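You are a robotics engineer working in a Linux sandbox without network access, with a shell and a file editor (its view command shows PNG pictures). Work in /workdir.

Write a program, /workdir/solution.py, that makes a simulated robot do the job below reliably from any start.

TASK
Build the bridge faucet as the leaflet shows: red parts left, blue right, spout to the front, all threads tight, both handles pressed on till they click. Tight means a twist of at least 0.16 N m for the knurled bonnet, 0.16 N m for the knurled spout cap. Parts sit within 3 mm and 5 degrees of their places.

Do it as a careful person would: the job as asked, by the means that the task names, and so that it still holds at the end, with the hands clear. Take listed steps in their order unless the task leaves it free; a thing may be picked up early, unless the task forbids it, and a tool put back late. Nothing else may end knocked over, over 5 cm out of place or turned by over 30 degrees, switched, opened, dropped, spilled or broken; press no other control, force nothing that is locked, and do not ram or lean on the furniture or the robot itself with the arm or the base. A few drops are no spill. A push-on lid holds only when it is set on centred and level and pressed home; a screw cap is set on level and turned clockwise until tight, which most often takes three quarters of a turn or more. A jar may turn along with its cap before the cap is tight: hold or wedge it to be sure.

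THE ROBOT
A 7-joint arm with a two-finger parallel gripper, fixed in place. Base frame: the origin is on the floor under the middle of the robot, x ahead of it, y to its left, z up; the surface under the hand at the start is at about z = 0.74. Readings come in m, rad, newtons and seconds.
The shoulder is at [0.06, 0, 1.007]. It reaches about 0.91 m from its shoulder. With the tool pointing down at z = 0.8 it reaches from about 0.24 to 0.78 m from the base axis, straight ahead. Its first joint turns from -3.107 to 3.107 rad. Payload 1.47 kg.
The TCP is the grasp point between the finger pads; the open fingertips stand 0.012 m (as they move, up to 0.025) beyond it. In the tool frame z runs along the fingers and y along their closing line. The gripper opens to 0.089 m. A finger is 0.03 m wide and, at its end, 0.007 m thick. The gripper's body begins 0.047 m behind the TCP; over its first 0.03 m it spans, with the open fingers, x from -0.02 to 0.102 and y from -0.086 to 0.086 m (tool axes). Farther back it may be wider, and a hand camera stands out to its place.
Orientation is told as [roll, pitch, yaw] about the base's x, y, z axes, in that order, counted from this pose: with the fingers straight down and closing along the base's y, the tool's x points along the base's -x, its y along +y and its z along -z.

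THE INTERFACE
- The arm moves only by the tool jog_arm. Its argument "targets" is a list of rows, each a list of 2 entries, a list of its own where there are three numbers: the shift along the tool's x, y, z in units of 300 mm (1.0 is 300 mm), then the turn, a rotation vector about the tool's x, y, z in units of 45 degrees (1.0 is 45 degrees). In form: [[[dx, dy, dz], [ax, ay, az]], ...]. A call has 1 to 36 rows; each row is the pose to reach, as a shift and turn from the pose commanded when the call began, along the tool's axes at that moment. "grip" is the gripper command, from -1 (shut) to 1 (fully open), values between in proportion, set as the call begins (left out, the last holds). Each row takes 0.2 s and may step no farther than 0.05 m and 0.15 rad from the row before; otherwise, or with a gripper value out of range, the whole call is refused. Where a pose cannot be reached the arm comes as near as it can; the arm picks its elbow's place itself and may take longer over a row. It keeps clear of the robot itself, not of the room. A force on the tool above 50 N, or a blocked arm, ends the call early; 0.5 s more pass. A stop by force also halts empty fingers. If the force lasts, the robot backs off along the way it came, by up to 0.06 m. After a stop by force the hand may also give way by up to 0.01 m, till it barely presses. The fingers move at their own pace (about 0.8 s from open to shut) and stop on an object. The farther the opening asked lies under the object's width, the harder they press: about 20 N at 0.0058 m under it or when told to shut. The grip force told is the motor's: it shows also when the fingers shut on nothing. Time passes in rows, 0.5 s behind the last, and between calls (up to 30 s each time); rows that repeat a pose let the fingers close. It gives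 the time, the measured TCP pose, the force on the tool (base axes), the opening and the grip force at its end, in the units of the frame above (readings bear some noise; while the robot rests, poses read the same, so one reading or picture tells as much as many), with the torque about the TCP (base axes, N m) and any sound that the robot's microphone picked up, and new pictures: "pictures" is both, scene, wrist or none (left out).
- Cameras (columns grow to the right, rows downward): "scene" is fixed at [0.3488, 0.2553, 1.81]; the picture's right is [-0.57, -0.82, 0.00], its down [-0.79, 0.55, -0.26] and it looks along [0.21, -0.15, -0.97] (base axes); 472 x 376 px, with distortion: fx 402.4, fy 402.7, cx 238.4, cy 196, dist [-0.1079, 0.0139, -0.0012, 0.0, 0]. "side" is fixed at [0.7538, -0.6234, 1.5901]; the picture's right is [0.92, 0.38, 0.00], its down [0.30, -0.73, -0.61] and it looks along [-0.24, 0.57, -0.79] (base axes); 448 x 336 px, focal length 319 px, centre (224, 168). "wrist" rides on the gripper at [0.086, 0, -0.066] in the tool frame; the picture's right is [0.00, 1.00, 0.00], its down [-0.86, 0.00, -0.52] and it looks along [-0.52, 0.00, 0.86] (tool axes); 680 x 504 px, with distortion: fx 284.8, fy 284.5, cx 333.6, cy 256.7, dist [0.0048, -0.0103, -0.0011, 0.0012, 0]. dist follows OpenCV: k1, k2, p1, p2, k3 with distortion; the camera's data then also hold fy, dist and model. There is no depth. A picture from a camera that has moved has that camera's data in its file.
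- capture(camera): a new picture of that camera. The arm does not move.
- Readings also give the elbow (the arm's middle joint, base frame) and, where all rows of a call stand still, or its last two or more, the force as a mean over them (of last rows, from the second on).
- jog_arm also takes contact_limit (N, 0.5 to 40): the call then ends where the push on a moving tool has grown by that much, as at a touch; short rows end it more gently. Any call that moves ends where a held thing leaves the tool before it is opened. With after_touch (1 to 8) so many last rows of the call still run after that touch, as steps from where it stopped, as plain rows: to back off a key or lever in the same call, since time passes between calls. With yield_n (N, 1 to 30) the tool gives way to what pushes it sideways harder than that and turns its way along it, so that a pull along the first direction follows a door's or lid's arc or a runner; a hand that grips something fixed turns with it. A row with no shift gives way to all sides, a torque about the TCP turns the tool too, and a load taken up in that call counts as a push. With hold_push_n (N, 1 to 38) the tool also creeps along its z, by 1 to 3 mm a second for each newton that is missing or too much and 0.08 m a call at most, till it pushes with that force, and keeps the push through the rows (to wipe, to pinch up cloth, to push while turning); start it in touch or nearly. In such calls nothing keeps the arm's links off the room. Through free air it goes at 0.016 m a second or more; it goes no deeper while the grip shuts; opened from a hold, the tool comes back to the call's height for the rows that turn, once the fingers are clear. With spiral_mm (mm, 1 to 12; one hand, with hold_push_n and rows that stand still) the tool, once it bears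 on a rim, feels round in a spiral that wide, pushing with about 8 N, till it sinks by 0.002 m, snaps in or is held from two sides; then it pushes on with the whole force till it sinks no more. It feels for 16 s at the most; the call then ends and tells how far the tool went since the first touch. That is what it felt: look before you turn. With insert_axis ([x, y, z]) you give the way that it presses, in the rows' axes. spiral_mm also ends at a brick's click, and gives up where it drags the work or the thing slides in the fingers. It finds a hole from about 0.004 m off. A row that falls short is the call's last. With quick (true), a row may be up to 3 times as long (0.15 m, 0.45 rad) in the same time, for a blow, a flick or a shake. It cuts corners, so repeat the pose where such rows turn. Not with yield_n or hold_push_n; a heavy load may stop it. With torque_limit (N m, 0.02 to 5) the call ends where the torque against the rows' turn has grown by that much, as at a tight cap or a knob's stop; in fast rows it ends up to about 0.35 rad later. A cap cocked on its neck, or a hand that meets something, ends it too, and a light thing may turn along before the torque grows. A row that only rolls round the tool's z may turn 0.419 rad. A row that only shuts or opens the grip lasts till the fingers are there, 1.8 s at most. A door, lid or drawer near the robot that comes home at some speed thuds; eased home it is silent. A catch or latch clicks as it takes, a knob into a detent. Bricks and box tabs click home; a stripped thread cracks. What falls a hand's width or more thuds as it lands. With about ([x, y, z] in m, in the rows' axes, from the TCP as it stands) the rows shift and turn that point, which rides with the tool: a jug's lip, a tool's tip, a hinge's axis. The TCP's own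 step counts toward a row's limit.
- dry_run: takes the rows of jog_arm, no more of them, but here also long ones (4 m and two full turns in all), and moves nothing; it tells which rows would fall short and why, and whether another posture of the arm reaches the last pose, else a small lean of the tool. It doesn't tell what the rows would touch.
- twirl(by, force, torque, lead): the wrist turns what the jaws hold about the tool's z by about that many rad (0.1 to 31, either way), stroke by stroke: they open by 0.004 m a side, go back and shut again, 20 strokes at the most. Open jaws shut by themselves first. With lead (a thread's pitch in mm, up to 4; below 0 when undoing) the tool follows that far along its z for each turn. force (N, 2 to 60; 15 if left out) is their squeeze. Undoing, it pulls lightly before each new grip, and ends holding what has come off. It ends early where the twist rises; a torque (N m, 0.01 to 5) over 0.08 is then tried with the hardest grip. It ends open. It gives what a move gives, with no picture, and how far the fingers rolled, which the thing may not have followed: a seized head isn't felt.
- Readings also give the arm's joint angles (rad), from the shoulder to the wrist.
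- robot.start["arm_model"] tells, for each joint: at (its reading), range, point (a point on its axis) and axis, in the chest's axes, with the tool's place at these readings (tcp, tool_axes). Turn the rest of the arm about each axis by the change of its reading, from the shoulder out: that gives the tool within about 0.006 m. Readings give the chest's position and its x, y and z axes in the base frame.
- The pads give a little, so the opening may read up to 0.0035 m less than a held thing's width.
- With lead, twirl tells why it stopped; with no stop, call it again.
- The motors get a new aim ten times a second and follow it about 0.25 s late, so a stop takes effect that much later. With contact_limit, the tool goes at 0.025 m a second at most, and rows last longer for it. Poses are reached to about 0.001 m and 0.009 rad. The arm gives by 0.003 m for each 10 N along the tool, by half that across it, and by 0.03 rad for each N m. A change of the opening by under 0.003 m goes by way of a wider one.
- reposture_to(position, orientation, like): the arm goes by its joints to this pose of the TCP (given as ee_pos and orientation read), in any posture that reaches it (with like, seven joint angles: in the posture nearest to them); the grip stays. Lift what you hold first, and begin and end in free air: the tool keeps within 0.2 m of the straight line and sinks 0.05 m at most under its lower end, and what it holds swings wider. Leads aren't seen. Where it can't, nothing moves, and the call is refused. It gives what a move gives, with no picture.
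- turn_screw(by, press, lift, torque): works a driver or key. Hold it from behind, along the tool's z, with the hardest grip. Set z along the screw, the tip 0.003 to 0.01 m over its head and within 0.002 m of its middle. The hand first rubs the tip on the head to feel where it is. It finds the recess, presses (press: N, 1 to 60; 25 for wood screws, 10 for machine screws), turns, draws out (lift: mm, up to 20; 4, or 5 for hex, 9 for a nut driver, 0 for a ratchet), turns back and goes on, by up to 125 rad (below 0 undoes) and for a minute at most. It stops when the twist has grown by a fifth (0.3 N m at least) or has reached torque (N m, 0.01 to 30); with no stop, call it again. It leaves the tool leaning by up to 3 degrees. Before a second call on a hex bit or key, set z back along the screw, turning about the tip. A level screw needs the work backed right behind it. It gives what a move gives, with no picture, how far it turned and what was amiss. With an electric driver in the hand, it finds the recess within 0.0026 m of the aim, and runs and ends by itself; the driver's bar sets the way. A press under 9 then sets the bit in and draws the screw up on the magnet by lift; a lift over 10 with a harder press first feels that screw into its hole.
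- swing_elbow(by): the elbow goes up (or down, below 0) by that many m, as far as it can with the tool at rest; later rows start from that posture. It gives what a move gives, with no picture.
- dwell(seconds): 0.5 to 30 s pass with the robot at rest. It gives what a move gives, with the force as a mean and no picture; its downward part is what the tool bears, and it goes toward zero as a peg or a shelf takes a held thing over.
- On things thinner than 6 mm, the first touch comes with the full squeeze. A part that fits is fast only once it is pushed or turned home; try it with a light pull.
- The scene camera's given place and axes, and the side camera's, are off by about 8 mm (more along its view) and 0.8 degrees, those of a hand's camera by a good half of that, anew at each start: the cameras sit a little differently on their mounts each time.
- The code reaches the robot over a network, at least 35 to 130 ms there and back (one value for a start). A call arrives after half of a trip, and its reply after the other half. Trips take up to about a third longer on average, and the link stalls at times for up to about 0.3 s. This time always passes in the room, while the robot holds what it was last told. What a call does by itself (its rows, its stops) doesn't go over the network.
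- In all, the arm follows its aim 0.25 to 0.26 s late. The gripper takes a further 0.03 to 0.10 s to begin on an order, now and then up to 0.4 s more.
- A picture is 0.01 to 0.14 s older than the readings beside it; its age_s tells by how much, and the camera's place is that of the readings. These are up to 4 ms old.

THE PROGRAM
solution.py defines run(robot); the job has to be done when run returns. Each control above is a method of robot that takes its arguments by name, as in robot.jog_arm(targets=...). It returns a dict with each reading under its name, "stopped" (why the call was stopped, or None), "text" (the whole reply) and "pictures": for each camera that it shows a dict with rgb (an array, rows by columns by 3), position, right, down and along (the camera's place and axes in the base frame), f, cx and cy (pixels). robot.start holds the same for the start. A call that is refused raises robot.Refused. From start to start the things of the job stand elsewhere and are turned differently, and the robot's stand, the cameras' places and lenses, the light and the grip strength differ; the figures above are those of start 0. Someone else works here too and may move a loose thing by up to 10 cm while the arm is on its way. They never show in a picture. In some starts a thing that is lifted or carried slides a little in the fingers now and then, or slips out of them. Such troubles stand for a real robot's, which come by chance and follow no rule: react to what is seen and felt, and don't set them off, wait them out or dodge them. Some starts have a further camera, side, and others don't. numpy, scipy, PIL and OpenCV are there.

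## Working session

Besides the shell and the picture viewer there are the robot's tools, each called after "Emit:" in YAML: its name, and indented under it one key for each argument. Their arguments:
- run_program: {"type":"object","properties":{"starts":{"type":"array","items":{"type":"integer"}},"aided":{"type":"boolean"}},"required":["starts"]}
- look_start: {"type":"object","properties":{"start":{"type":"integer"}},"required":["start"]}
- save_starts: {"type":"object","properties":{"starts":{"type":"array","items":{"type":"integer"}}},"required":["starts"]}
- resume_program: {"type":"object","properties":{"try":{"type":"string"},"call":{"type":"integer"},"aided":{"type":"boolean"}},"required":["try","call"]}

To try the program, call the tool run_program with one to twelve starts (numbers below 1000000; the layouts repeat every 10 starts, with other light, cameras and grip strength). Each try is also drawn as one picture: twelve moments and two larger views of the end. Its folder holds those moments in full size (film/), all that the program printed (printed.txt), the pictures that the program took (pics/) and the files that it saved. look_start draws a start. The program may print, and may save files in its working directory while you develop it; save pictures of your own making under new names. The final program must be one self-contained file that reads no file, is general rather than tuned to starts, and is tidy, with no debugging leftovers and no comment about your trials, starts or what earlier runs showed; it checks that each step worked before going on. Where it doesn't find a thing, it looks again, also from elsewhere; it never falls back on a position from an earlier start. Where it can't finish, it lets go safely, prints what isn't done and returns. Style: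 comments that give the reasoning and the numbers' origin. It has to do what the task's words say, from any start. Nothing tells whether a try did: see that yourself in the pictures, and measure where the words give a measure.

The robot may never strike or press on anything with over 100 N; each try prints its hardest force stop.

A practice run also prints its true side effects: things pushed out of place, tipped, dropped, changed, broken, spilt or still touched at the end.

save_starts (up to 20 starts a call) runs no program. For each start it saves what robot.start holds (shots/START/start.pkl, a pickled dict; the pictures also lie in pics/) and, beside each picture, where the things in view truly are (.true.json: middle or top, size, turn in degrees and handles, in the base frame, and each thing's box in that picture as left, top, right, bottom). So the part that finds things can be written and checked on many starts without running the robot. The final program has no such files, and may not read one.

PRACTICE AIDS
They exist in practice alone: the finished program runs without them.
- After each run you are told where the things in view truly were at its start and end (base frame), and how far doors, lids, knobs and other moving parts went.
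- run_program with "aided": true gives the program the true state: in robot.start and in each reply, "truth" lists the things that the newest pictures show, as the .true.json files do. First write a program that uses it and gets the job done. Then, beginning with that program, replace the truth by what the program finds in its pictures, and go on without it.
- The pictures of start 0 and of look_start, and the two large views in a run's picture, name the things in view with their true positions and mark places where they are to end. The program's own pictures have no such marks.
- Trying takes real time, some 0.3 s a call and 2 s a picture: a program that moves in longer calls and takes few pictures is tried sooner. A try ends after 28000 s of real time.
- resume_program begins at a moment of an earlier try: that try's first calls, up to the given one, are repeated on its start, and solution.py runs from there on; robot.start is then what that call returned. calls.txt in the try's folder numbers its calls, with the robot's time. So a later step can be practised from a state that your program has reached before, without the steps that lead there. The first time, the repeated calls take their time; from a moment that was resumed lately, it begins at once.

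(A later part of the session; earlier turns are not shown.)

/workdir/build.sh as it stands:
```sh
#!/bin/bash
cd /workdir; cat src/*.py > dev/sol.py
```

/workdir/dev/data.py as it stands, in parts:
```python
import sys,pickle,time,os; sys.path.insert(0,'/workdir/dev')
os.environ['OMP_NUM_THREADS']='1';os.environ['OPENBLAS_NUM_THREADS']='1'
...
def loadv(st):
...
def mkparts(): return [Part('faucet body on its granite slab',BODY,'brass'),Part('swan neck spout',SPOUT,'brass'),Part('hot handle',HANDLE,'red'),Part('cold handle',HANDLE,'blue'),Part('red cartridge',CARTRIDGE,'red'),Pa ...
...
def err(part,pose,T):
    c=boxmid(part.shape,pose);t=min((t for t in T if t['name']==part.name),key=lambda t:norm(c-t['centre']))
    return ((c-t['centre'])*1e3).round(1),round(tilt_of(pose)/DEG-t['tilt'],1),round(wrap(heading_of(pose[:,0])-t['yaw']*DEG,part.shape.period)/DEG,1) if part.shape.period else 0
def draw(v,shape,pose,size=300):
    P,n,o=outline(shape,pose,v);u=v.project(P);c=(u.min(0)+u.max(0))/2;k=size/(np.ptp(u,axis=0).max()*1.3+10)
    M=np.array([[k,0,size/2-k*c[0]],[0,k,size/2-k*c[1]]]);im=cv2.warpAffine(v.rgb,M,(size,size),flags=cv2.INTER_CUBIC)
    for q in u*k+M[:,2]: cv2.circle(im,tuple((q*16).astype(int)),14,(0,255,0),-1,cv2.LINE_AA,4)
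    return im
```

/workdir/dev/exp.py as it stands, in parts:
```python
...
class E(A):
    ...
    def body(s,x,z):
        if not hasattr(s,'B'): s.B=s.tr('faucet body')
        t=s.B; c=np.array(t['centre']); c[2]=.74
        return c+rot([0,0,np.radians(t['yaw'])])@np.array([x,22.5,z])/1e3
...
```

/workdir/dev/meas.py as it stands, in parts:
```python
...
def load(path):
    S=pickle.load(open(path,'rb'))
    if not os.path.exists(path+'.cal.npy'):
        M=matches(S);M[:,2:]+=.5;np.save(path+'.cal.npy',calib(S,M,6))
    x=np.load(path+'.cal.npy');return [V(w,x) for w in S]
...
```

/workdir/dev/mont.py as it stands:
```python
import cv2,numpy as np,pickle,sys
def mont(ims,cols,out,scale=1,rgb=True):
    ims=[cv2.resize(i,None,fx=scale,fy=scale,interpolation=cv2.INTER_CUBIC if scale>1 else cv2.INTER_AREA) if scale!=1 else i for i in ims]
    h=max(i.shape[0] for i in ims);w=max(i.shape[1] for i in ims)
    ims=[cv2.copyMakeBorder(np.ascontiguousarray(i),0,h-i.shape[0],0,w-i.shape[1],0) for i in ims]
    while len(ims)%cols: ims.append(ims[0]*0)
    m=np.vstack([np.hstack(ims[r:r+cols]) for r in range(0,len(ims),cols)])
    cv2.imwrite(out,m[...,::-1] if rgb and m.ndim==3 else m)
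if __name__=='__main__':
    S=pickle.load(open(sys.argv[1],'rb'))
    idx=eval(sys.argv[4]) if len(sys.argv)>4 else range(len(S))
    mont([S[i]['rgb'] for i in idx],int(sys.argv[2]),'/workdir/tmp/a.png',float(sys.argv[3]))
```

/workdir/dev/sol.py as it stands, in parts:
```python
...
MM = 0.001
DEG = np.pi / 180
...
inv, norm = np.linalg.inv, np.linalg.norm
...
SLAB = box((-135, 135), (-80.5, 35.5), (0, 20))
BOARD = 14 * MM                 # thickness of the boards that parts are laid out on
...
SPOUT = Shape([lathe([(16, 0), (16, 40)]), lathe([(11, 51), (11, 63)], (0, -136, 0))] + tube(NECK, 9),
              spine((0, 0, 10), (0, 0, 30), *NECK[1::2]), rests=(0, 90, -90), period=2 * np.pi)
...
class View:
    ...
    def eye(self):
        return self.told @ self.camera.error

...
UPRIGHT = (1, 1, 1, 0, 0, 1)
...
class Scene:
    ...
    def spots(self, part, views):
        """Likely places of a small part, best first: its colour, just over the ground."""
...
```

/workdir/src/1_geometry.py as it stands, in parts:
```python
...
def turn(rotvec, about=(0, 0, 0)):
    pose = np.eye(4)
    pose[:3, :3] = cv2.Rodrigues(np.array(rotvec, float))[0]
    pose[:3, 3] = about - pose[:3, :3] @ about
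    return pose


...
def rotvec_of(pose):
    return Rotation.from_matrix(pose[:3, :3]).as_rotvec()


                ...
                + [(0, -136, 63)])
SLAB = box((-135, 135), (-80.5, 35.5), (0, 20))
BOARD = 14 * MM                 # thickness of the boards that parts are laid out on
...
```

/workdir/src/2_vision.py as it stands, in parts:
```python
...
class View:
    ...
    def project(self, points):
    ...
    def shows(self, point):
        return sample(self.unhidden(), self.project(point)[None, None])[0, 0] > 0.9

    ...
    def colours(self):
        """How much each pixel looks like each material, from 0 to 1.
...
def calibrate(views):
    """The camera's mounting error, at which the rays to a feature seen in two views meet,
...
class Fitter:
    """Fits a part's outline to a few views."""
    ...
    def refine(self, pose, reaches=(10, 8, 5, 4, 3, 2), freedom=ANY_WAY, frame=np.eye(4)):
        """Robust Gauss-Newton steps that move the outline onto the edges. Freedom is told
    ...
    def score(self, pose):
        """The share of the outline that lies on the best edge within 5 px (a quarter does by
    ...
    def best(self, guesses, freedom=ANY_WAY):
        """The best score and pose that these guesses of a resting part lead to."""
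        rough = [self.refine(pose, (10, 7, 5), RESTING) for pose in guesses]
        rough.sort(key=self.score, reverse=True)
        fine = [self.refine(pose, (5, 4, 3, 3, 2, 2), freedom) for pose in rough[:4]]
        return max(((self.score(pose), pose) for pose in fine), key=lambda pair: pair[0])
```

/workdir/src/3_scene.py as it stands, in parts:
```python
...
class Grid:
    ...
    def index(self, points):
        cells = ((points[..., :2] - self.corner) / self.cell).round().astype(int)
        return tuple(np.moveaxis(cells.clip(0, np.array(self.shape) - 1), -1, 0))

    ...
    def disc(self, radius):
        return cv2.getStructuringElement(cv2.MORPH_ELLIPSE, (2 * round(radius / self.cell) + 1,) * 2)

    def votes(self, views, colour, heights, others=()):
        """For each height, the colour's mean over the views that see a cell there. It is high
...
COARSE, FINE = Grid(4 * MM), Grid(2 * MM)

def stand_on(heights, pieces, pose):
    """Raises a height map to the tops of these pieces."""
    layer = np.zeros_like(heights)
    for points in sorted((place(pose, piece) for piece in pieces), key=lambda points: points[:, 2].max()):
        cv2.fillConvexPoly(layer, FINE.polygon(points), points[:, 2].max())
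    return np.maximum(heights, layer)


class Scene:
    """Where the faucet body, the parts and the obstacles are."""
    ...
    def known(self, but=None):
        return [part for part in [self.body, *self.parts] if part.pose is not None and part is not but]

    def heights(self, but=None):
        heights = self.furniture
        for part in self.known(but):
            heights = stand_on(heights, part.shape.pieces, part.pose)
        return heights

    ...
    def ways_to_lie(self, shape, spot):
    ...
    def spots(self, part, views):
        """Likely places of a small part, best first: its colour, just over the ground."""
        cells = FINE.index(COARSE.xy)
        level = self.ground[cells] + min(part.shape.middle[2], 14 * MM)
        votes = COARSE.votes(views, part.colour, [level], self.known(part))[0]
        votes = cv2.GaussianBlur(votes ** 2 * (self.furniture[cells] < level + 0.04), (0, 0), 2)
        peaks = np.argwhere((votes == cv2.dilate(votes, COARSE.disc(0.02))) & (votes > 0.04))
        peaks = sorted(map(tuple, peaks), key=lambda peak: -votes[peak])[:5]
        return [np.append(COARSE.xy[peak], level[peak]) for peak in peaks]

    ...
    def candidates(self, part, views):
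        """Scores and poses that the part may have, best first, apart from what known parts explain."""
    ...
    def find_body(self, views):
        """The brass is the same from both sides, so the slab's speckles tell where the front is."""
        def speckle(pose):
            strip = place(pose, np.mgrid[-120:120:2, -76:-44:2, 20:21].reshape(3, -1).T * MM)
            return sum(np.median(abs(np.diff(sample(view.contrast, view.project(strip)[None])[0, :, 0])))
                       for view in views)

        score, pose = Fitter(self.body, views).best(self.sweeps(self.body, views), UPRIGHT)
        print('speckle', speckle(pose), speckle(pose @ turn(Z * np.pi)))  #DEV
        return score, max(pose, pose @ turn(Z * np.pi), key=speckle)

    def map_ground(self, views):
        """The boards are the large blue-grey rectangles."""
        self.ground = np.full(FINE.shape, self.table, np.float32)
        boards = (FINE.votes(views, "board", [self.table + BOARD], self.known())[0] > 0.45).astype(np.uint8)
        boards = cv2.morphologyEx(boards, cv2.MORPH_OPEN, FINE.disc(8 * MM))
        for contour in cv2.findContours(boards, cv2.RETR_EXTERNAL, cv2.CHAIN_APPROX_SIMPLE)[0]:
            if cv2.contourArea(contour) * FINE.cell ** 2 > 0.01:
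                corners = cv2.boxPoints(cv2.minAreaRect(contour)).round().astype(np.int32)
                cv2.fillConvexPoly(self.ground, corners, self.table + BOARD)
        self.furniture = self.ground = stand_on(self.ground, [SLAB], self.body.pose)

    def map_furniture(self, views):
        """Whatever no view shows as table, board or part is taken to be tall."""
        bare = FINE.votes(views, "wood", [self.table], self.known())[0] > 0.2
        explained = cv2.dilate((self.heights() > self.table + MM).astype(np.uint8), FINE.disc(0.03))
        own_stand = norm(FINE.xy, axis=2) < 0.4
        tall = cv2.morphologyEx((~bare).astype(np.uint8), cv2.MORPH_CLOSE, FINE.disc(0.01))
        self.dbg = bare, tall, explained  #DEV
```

View /workdir/tmp/m.png

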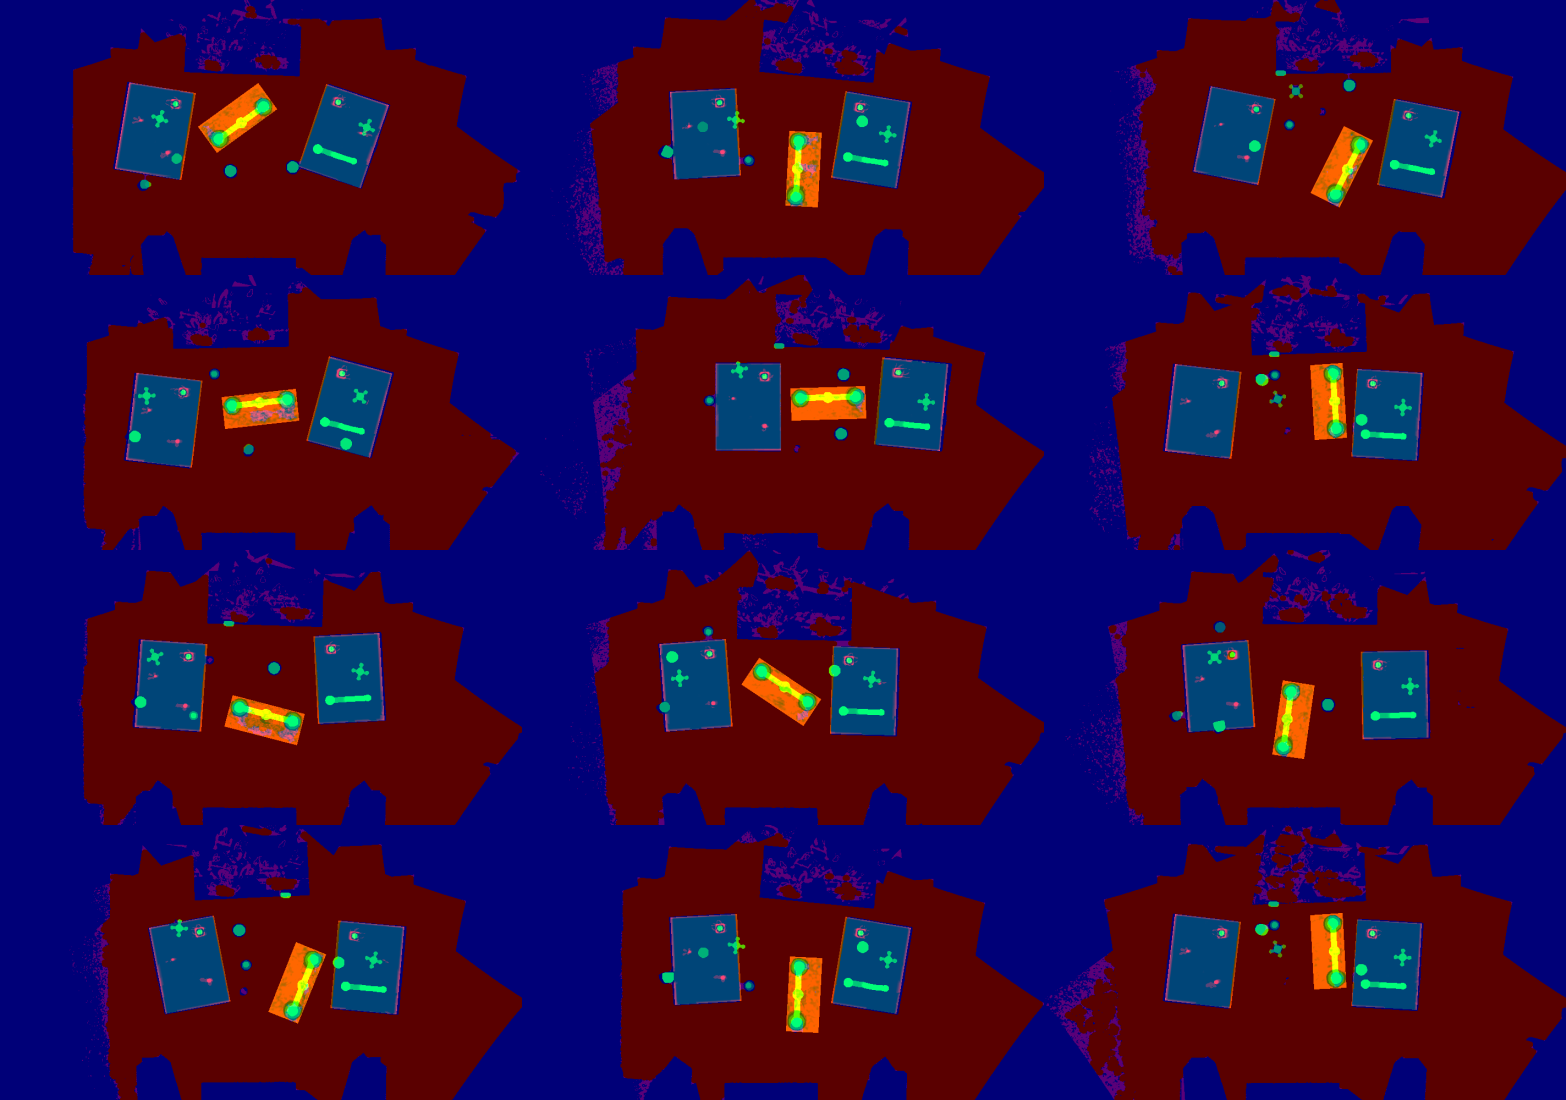

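```bash
cd /workdir && python3 - <<'E'
s=open('/workdir/src/3_scene.py').read()
s=s.replace("        print('speckle', speckle(pose), speckle(pose @ turn(Z * np.pi)))  #DEV\n","")
i=s.index('    def map_ground(')
s=s[:i]+'''    def map_ground(self, views):
        """The boards are the large blue-grey rectangles. What is wider than a part and no view
        shows as table, board or slab is taken to be tall."""
        ground = np.full(FINE.shape, self.table, np.float32)
        boards = wider_than(FINE.votes(views, "board", [self.table + BOARD], self.known())[0] > 0.45, 0.016)
        for contour in cv2.findContours(boards, cv2.RETR_EXTERNAL, cv2.CHAIN_APPROX_SIMPLE)[0]:
            if cv2.contourArea(contour) * FINE.cell ** 2 > 0.01:
                corners = cv2.boxPoints(cv2.minAreaRect(contour)).round().astype(np.int32)
                cv2.fillConvexPoly(ground, corners, self.table + BOARD)
        self.ground = stand_on(ground, [SLAB], self.body.pose)
        covered = cv2.dilate(self.heights(), FINE.disc(0.012)) > self.table + MM
        bare = FINE.votes(views, "wood", [self.table], self.known())[0] > 0.25
        own_stand = norm(FINE.xy, axis=2) < 0.42
        _, patches = cv2.connectedComponents(wider_than(bare | covered | own_stand, 0.03))
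        tall = wider_than(patches != patches[FINE.index(self.body.pose[:3, 3])], 0.07)
        # The leaflet leans back by 20 degrees; 16 are granted to whatever faces the robot.
        rise = np.zeros_like(ground)
        for row in range(1, len(rise)):
            rise[row] = tall[row] * (rise[row - 1] + FINE.cell / np.tan(16 * DEG))
        self.furniture = self.ground + rise + tall * np.float32(0.05)

    def map_pegs(self, views):
        """The boards carry wooden holders and pegs, up to 12 mm or up to 34 mm high."""
        on_board = (abs(self.ground - self.table - BOARD) < MM).astype(np.uint8)
        low, high = FINE.votes(views, "peg", self.table + BOARD + np.array([0.008, 0.022]), self.known()) > 0.55
        pegs = cv2.erode(on_board, FINE.disc(0.014)) * low * np.where(high, 0.035, 0.013).astype(np.float32)
        self.furniture = np.maximum(self.furniture, self.ground + cv2.dilate(pegs, FINE.disc(0.002)))
'''
s=s.replace('''def stand_on(''','''def wider_than(mask, width):
    return cv2.morphologyEx(mask.astype(np.uint8), cv2.MORPH_OPEN, FINE.disc(width / 2))


def stand_on(''')
s=s.replace("(self.furniture[cells] < level + 0.04)","(cv2.dilate(self.furniture[cells], COARSE.disc(0.008)) < self.table + 0.05)")
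open('/workdir/src/3_scene.py','w').write(s)
E
./build.sh; cat > tmp/t.py <<'E'
import sys; sys.path.insert(0,'/workdir/dev')
from data import *
cv2.setNumThreads(1)
for st in map(int,sys.argv[1:]):
    V,T=loadv(st);t0=time.time();P=mkparts();s=Scene(P[1:]);s.body.name=P[0].name;S=V[:6];Bv=[v for v in V if 'faucet' in v.tag]
    cam=V[0].camera;ref=cam.error
    cam.error,pts=calibrate(S);d=inv(ref)@cam.error;o=f'{st} cal6 {(d[:3,3]*1e3).round(1)}'
    cam.error,pts=calibrate(S+Bv);d=inv(ref)@cam.error;z=pts[:,2];s.table=np.median(z[abs(z-.74)<.008]);print(o,(d[:3,3]*1e3).round(1),(rotvec_of(d)*1e3).round(1),'table',round(s.table,4),round(np.median(z[abs(z-.76)<.004]),4),round(time.time()-t0,1))
    sc,s.body.pose=s.find_body(S);f=Fitter(s.body,Bv);s.body.pose=f.refine(s.body.pose,freedom=UPRIGHT);e0=err(s.body,s.body.pose,T);print('  body',round(f.score(s.body.pose),2),*e0)
    s.map_ground(S)
    for p in s.parts: sc,p.pose=s.candidates(p,S)[0]
    R=[]
    for p in s.parts:
        C=[v for v in V if v.tag==p.name and norm(v.project(p.middle)-v.centre)<30]
        if not C: print('  LOST',p.name,*err(p,p.pose,T));continue
        sc,p.pose=Fitter(p,C,s.known(p)).best([p.pose,*([] if p.shape is SPOUT else s.ways_to_lie(p.shape,p.middle))]);e=err(p,p.pose,T);R.append((p.name,sc,*e));
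        if norm(e[0]-e0[0])>2 or abs(e[1])>3 or sc<.6: print('  ',p.name,round(sc,2),(e[0]-e0[0]).round(1),*e[1:]); mont([draw(v,p.shape,p.pose,200) for v in C],2,f'/workdir/tmp/bad_{st}_{s.parts.index(p)}.png')
    s.map_pegs(S);pickle.dump((s,R),open(f'/workdir/tmp/scene{st}.pkl','wb'))
    h=s.heights()-.74;im=np.dstack([h*1000,h*5000,(s.furniture-s.ground)*9000]).clip(0,255).astype(np.uint8)
    cv2.imwrite(f'/workdir/tmp/map{st}.png',im[::-1,::-1,::-1])
E
rm -f tmp/bad_*; (python3 tmp/t.py 10 1 2 3 4 5 > tmp/o1 2>&1 & python3 tmp/t.py 6 7 8 9 11 15 > tmp/o2 2>&1; wait); cat tmp/o1 tmp/o2
python3 -c "
import sys,glob;sys.path.insert(0,'dev')
from mont import *
mont([cv2.imread(f) for f in sorted(glob.glob('tmp/bad_*'))][:24],4,'tmp/m.png',1,False)"
```

```text
10 cal6 [-1.1 -0.2 -0.8] [-0.2  0.1  0.1] [0.3 0.5 0.3] table 0.74 0.762 5.7
  body 0.7 [ 0.5  1.4 -0.9] 0.0 0.0
Traceback (most recent call last):
  File "/workdir/tmp/t.py", line 11, in <module>
    for p in s.parts: sc,p.pose=s.candidates(p,S)[0]
                                ~~~~~~~~~~~~~~~~~^^^
IndexError: list index out of range
6 cal6 [-0.7  1.8  7.8] [ 0.1 -0.2  0.1] [-0.4 -0.3 -0.2] table 0.7396 0.7614 5.3
  body 0.64 [-0.3 -1.6 -1.8] 0.0 0.5
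Traceback (most recent call last):
  File "/workdir/tmp/t.py", line 11, in <module>
    for p in s.parts: sc,p.pose=s.candidates(p,S)[0]
                                ~~~~~~~~~~~~~~~~~^^^
IndexError: list index out of rangeTraceback (most recent call last):
  File "<string>", line 4, in <module>
    mont([cv2.imread(f) for f in sorted(glob.glob('tmp/bad_*'))][:24],4,'tmp/m.png',1,False)
    ~~~~^^^^^^^^^^^^^^^^^^^^^^^^^^^^^^^^^^^^^^^^^^^^^^^^^^^^^^^^^^^^^^^^^^^^^^^^^^^^^^^^^^^^
  File "/workdir/dev/mont.py", line 4, in mont
    h=max(i.shape[0] for i in ims);w=max(i.shape[1] for i in ims)
ValueError: max() iterable argument is empty
```

View /workdir/tmp/m.png

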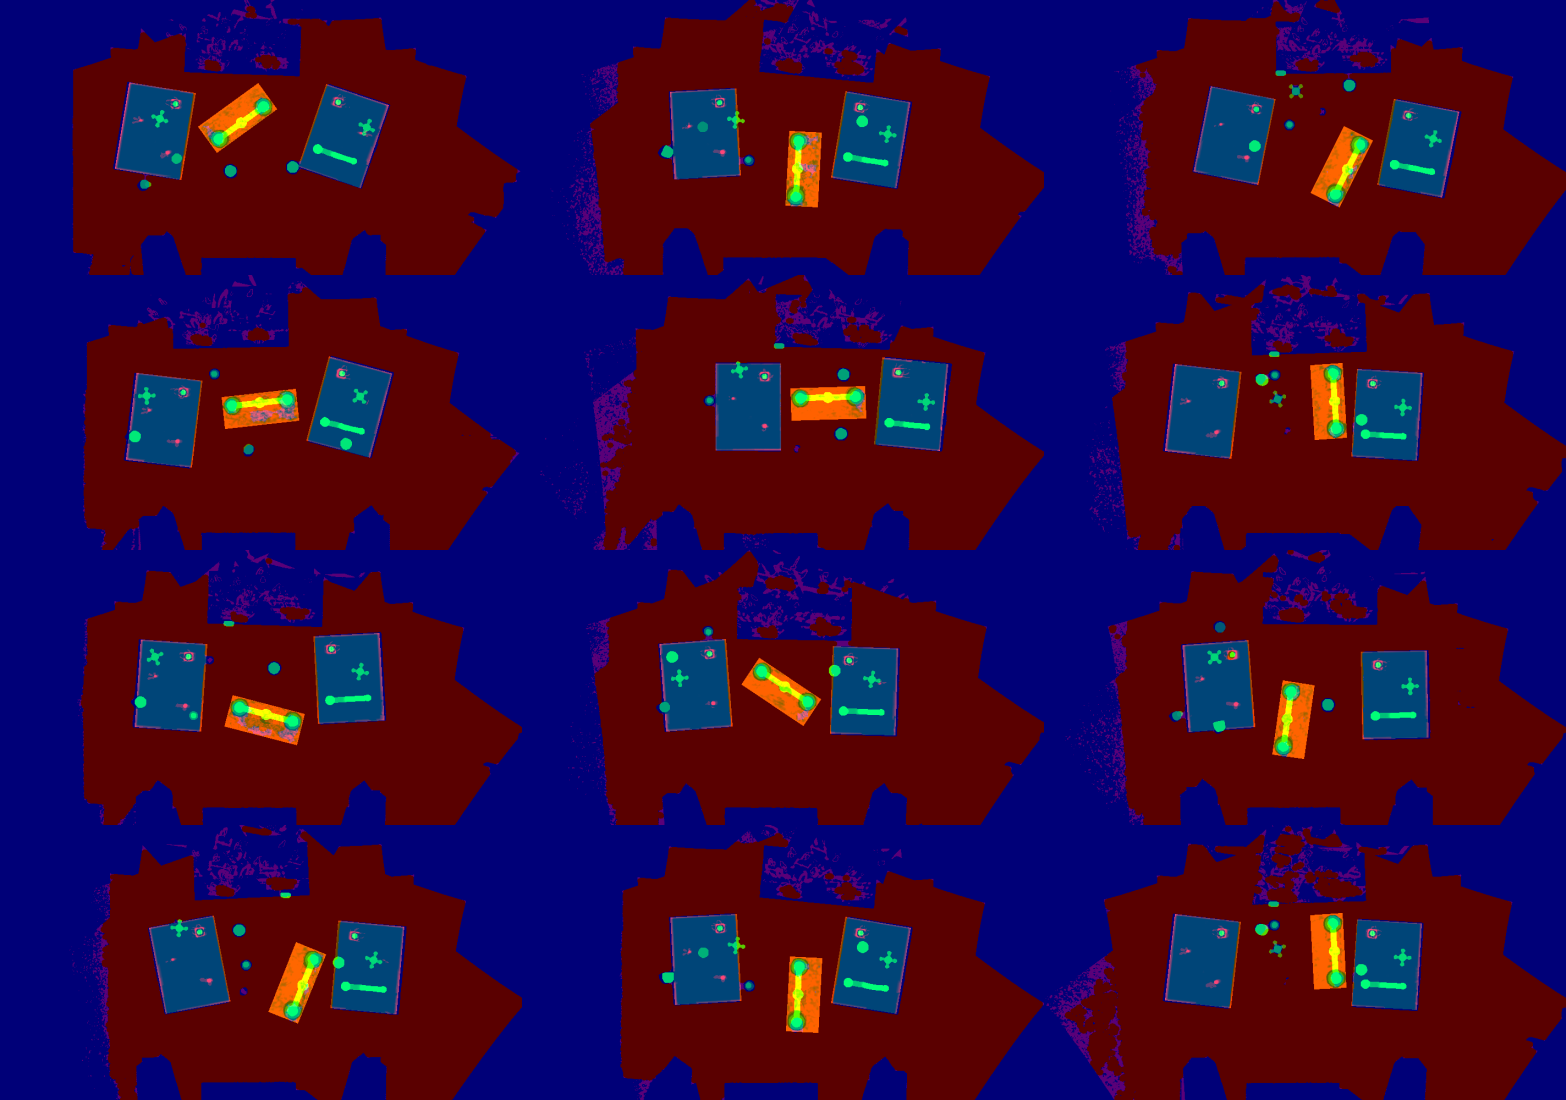

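```bash
cd /workdir && sed -i 's/        self.ground = stand_on(ground, \[SLAB\], self.body.pose)/        self.furniture = self.ground = stand_on(ground, [SLAB], self.body.pose)/' src/3_scene.py && sed -i 's/(-80.5, 35.5), (0, 20))/(-80.5, 35.5), (0, 22))/' src/1_geometry.py && ./build.sh; (python3 tmp/t.py 10 1 2 3 4 5 > tmp/o1 2>&1 & python3 tmp/t.py 6 7 8 9 11 15 > tmp/o2 2>&1; wait); cat tmp/o1 tmp/o2
python3 -c "
import sys,glob;sys.path.insert(0,'dev')
from mont import *
fs=sorted(glob.glob('tmp/bad_*'))[:24];print([f[8:-4] for f in fs]);mont([cv2.imread(f) for f in fs],4,'tmp/m.png',1,False)"
```

```text
10 cal6 [-1.1 -0.2 -0.8] [-0.2  0.1  0.1] [0.3 0.5 0.3] table 0.74 0.762 5.6
  body 0.7 [ 0.5  1.4 -0.9] 0.0 0.0
   red cartridge 0.78 [-1.   0.   2.6] 1.4 0
   blue cartridge 0.82 [-2.3  1.6  0.5] 4.0 0
   porcelain collar 0.58 [-1.5 -0.1  1.2] 0.8 0
1 cal6 [-0.3 -1.2 -2.2] [ 0.   0.1 -0.2] [0.2 0.  0. ] table 0.7399 0.7617 4.9
  body 0.67 [ 1.3  0.4 -0.9] 0.0 -0.2
   swan neck spout 0.61 [ 0.   1.7 -1.3] -0.5 -0.3
   red cartridge 0.81 [0.2 1.3 3.2] 4.7 0
   blue cartridge 0.79 [-1.3  2.5  0.5] 4.1 0
   knurled bonnet 0.66 [-0.9 -2.8 -5.7] 72.6 0
   porcelain collar 0.62 [-0.6  1.   1.1] 9.5 0
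2 cal6 [-0.4  1.2  5.6] [-0.1 -0.  -0.2] [-0.2 -0.  -0.4] table 0.7404 0.762 5.4
  body 0.62 [ 0.5  1.9 -1. ] 0.0 -0.5
   swan neck spout 0.6 [ 0.  -0.1  0.5] -0.5 0.3
   red cartridge 0.77 [-1.1 -1.6  5.6] 4.0 0
   blue cartridge 0.76 [-1.3  1.   0.9] 4.9 0
   knurled bonnet 0.66 [-1.   0.3 -5.2] 90.4 0
   knurled spout cap 0.52 [-0.3 -0.9 -0.5] 3.7 0
   porcelain collar 0.58 [-0.3  0.   1.4] 1.2 0
3 cal6 [ 1.4  0.1 -1.2] [-0.1  0.1 -0.3] [-0.   0.2 -0. ] table 0.7396 0.7615 5.6
  body 0.59 [-0.9  1.4 -1.8] 0.0 0.3
   swan neck spout 0.66 [ 0.8  2.  -3.1] 0.0 0.4
   red cartridge 0.77 [1.7 1.1 2.9] 4.8 0
   blue cartridge 0.67 [0.4 1.5 2.7] 4.6 0
   knurled bonnet 0.86 [1.2 0.5 0.5] 3.4 0
   knurled bonnet 0.77 [0.3 0.1 0.6] 3.1 0
   knurled spout cap 0.58 [0.6 0.2 0. ] 1.3 0
   porcelain collar 0.57 [0.6 0.4 1.6] 1.2 0
4 cal6 [-1.2 -1.  -3.1] [ 0.2  0.3 -0.4] [ 0.4 -0.4 -0.1] table 0.7398 0.7619 5.2
  body 0.72 [-0.4  1.1 -0.4] 0.0 -0.2
   blue cartridge 0.79 [0.2 1.7 0.3] 4.1 0
   knurled bonnet 0.79 [ 0.9 -0.1 -0.6] 4.0 0
   knurled bonnet 0.76 [ 0.3  0.1 -0.7] 3.6 0
   knurled spout cap 0.82 [ 0.8 -1.   1.7] 4.9 0
  LOST porcelain collar [150.3  12.9  33. ] 93.6 0
5 cal6 [0.3 0.6 1.5] [-0.   0.2 -0.1] [0.5 0.1 0.1] table 0.7399 0.7618 5.5
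  body 0.71 [-1.  -0.1 -0.6] 0.0 0.2
   swan neck spout 0.56 [ 0.6  1.3 -1.3] -0.5 0.8
   red cartridge 0.76 [ 0.2 -0.2  2.3] 0.6 0
   blue cartridge 0.79 [-0.8  1.9 -0.1] 4.5 0
   knurled bonnet 0.85 [ 0.2 -0.1 -0.3] 3.1 0
   knurled bonnet 0.45 [-1.2 -0.7  2.1] -55.0 0
   knurled spout cap 0.58 [-0.5  0.7 -0.7] 3.1 0
   porcelain collar 0.49 [-0.1  0.2  0.3] 0.9 0
6 cal6 [-0.7  1.8  7.8] [ 0.1 -0.2  0.1] [-0.4 -0.3 -0.2] table 0.7396 0.7614 5.4
  body 0.64 [-0.3 -1.6 -1.8] 0.0 0.5
   swan neck spout 0.59 [0.5 1.7 0.2] 0.3 1.0
   red cartridge 0.75 [-0.1 -0.2  3.8] 2.9 0
   blue cartridge 0.79 [-0.7  1.7  0.6] 4.5 0
   knurled bonnet 0.77 [-0.3  1.   0.5] 4.2 0
7 cal6 [-0.1 -0.   0.4] [-0.1 -0.1  0.2] [-0.1  0.3 -0.2] table 0.7396 0.7617 5.3
  body 0.57 [ 0.1 -0.5 -1.6] 0.0 0.0
   swan neck spout 0.49 [0.3 0.5 0.4] -0.5 0.5
   red cartridge 0.8 [0.3 0.8 2.8] 5.1 0
   blue cartridge 0.76 [-0.8  1.4  0.7] 4.8 0
   knurled bonnet 0.81 [0.4 0.4 0.5] 4.8 0
   knurled bonnet 0.73 [-0.3  0.2  0.4] 5.0 0
   knurled spout cap 0.66 [-0.5 -0.1  0.9] 4.4 0
   porcelain collar 0.6 [ 0.3 -0.5  1.8] 1.7 0
8 cal6 [0.1 2.7 8.7] [ 0.1 -0.3  0.2] [-0.3 -0.2 -0.3] table 0.7389 0.7609 5.3
  body 0.49 [-0.2 -2.3 -2.4] 0.0 0.1
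   swan neck spout 0.49 [0.6 1.1 0.5] -1.0 0.5
   cold handle 0.88 [ 0.9 -0.4  1.9] 0.6 0.6
   red cartridge 0.76 [0.8 1.  4.2] 5.0 0
   blue cartridge 0.77 [-0.1  3.5 11.4] 6.5 0
   knurled bonnet 0.57 [ 0.2  0.9 -0.4] 9.2 0
   knurled spout cap 0.58 [ 1.3 -0.2  2.1] 14.7 0
   porcelain collar 0.57 [0.7 0.4 2.4] 7.8 0
9 cal6 [-0.5  1.6  5.7] [ 0.  -0.3 -0. ] [-0.7 -0.1 -0.1] table 0.7402 0.7621 5.3
  body 0.65 [ 1.3  1.5 -0.9] 0.0 0.5
   swan neck spout 0.53 [-0.3 -0.3 -0.5] -0.4 -0.2
   red cartridge 0.79 [-0.5 -0.9  3.8] 4.6 0
   blue cartridge 0.77 [-1.   0.7  0.5] 4.0 0
   knurled bonnet 0.9 [-0.6 -0.9 -0.4] 4.1 0
   knurled bonnet 0.67 [ 0.8 -0.3 -6.4] 87.9 0
   porcelain collar 0.55 [-1.4 -0.7  1.7] 24.0 0
11 cal6 [-0.1  1.   1.2] [0.  0.1 0. ] [ 0.1 -0.1 -0.1] table 0.7397 0.7617 5.4
  body 0.53 [-0.7 -1.2 -1.6] 0.0 -0.2
   swan neck spout 0.52 [ 0.2  2.1 -0.7] -0.4 -0.1
   red cartridge 0.76 [0.1 0.  4.6] 5.5 0
   blue cartridge 0.69 [-1.4  3.   0.4] 4.2 0
   knurled bonnet 0.82 [-0.9  0.3  0.7] 4.4 0
   knurled bonnet 0.64 [-0.7 -3.  -5.1] 68.9 0
   knurled spout cap 0.55 [-0.5  0.7 -0.4] 5.7 0
  LOST porcelain collar [-190.1 -317.8   17.6] 73.1 0
15 cal6 [0.5 2.1 4.8] [-0.  -0.5  0.4] [-0.9  0.2  0.1] table 0.7396 0.7615 5.6
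  body 0.62 [-0.7  0.8 -1. ] 0.0 0.2
   swan neck spout 0.54 [ 0.1  1.2 -0.7] -0.8 0.7
   red cartridge 0.79 [0.6 0.  3.6] 4.9 0
   blue cartridge 0.72 [-0.9  2.   0.2] 5.0 0
   knurled bonnet 0.79 [ 0.  -0.1 -0.3] 3.8 0
   knurled bonnet 0.44 [-2.  -0.7  2. ] -59.2 0
   knurled spout cap 0.53 [-0.3  0.9 -1.8] 1.2 0
  LOST porcelain collar [ 229.2 -118.5   25.8] 86.0 0
['10_3', '10_4', '10_8', '11_0', '11_3', '11_4', '11_5', '11_6', '11_7', '15_0', '15_3', '15_4', '15_5', '15_6', '15_7', '1_0', '1_3', '1_4', '1_6', '1_8', '2_0', '2_3', '2_4', '2_6']
```

View /workdir/tmp/m.png

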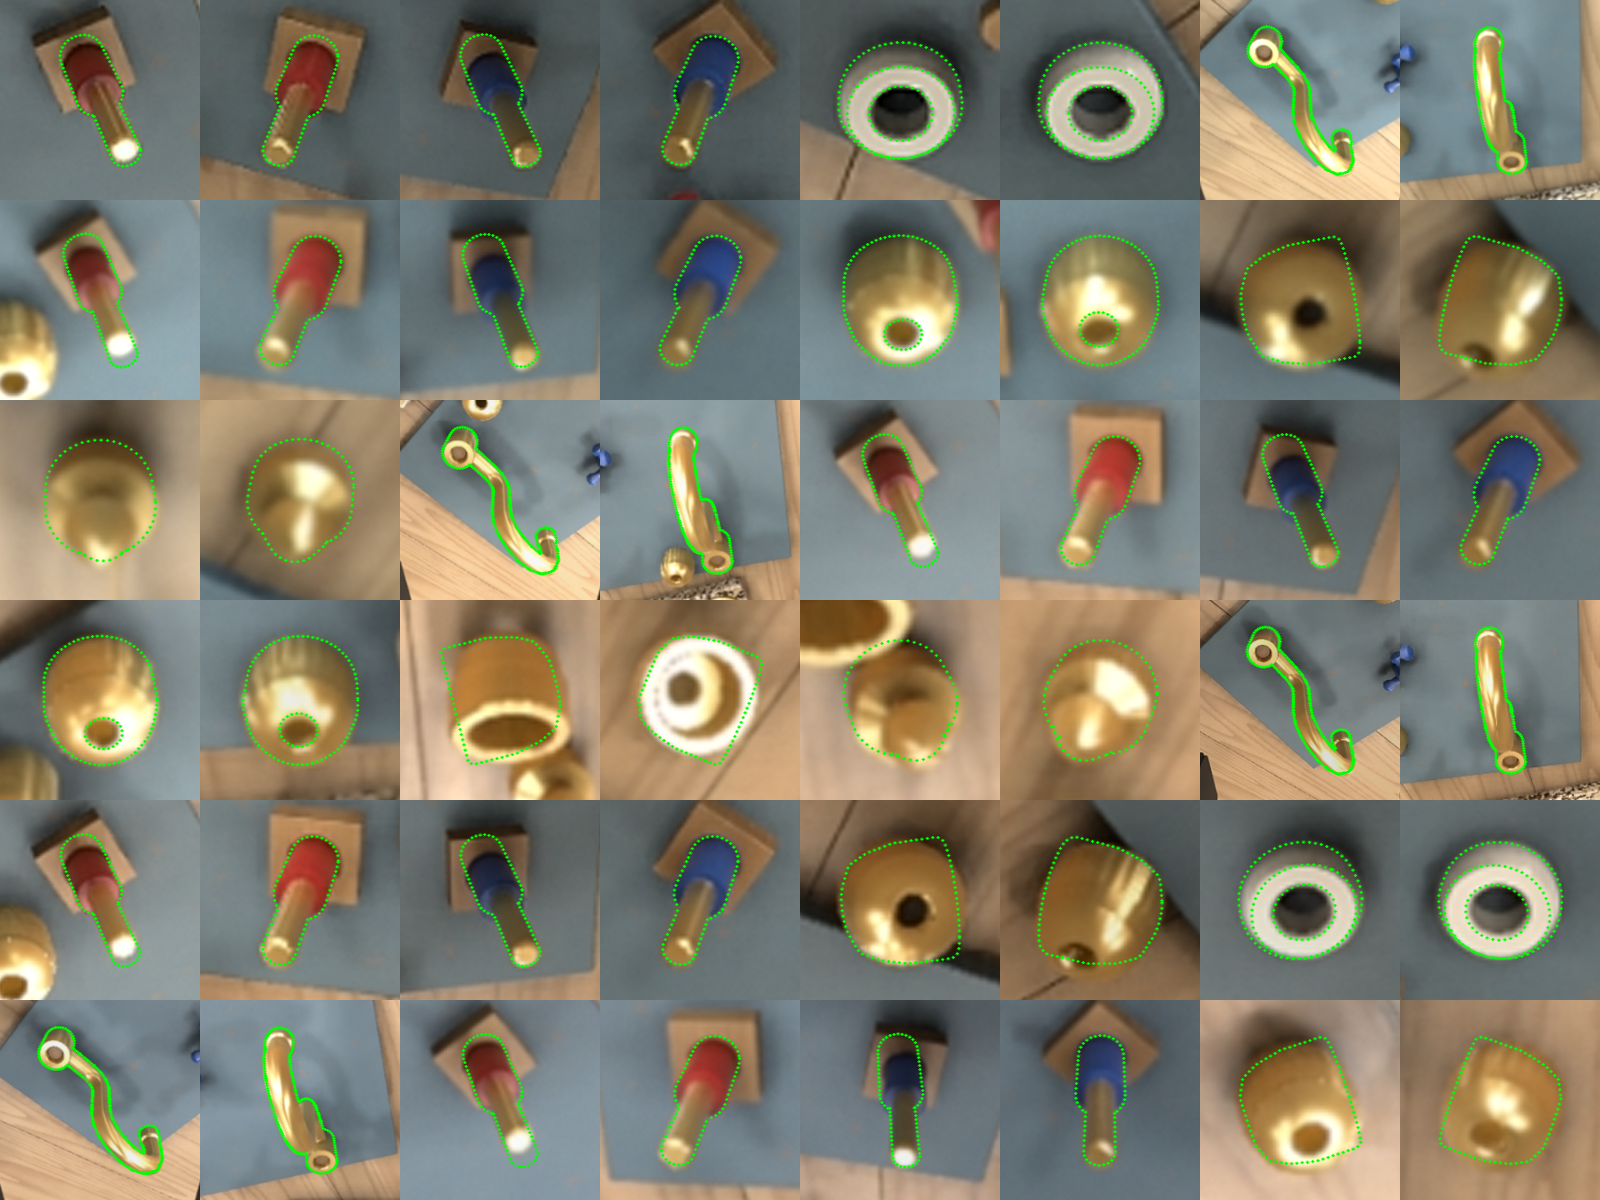

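```bash
cd /workdir && cat > tmp/c.py <<'E'
import sys; sys.path.insert(0,'/workdir/dev')
from data import *
ims=[]
for st in (4,11,15,5,6,9):
    V,T=loadv(st);c=np.array([t for t in T if 'porc' in t['name']][0]['centre'])
    vs=sorted([v for v in V[:6] if v.shows(c)],key=lambda v:norm(v.eye[:3,3]-c))[:3]+[v for v in V if 'porc' in v.tag]
    for v in vs:
        u=tuple(map(float,v.project(c)));ims+=[cv2.getRectSubPix(v.rgb,(50,50),u),np.dstack([cv2.getRectSubPix(v.colours['white'].astype(np.float32),(50,50),u)*255]*3).astype(np.uint8)]
    ims+=[ims[0]*0]*(10-2*len(vs))
    s,_=pickle.load(open(f'tmp/scene{st}.pkl','rb'));p=s.parts[-1]
    v=cv2.GaussianBlur(COARSE.votes(V[:6],'white',[s.ground[FINE.index(COARSE.xy)]+.007],s.known(p))[0]**2,(0,0),2)
    print(st,c,[(x[:2].round(2).tolist(),round(float(v[COARSE.index(x)]),2)) for x in s.spots(p,V[:6])],v[COARSE.index(c)])
mont(ims,10,'tmp/m.png',3)
E
python3 tmp/c.py
```

```text
4 [ 0.473 -0.049  0.747] [([0.61, -0.27], 0.44), ([0.48, -0.05], 0.36), ([0.84, 0.03], 0.39), ([0.59, -0.18], 0.18), ([0.62, -0.04], 0.15)] 0.3233015
11 [0.636 0.291 0.761] [([0.63, 0.28], 0.51), ([0.44, -0.03], 0.44), ([0.5, -0.12], 0.41), ([0.58, -0.11], 0.38), ([0.52, -0.03], 0.35)] 0.41345152
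15 [0.534 0.066 0.747] [([0.81, 0.19], 0.59), ([0.54, 0.06], 0.41), ([0.76, -0.06], 0.28), ([0.61, -0.04], 0.28), ([0.63, -0.13], 0.26)] 0.3514783
5 [0.534 0.066 0.747] [([0.54, 0.06], 0.4), ([0.61, -0.05], 0.31), ([0.76, -0.06], 0.28), ([0.64, -0.13], 0.28), ([0.7, -0.13], 0.24)] 0.33990934
6 [0.698 0.186 0.747] [([0.43, -0.11], 0.48), ([0.44, -0.02], 0.45), ([0.7, 0.17], 0.45), ([0.54, 0.03], 0.3), ([0.1, -0.03], 0.24)] 0.34117395
9 [0.496 0.064 0.747] [([0.5, 0.06], 0.43), ([0.52, -0.08], 0.35), ([0.46, -0.07], 0.34), ([0.56, -0.2], 0.3), ([0.65, -0.16], 0.23)] 0.36401367
```

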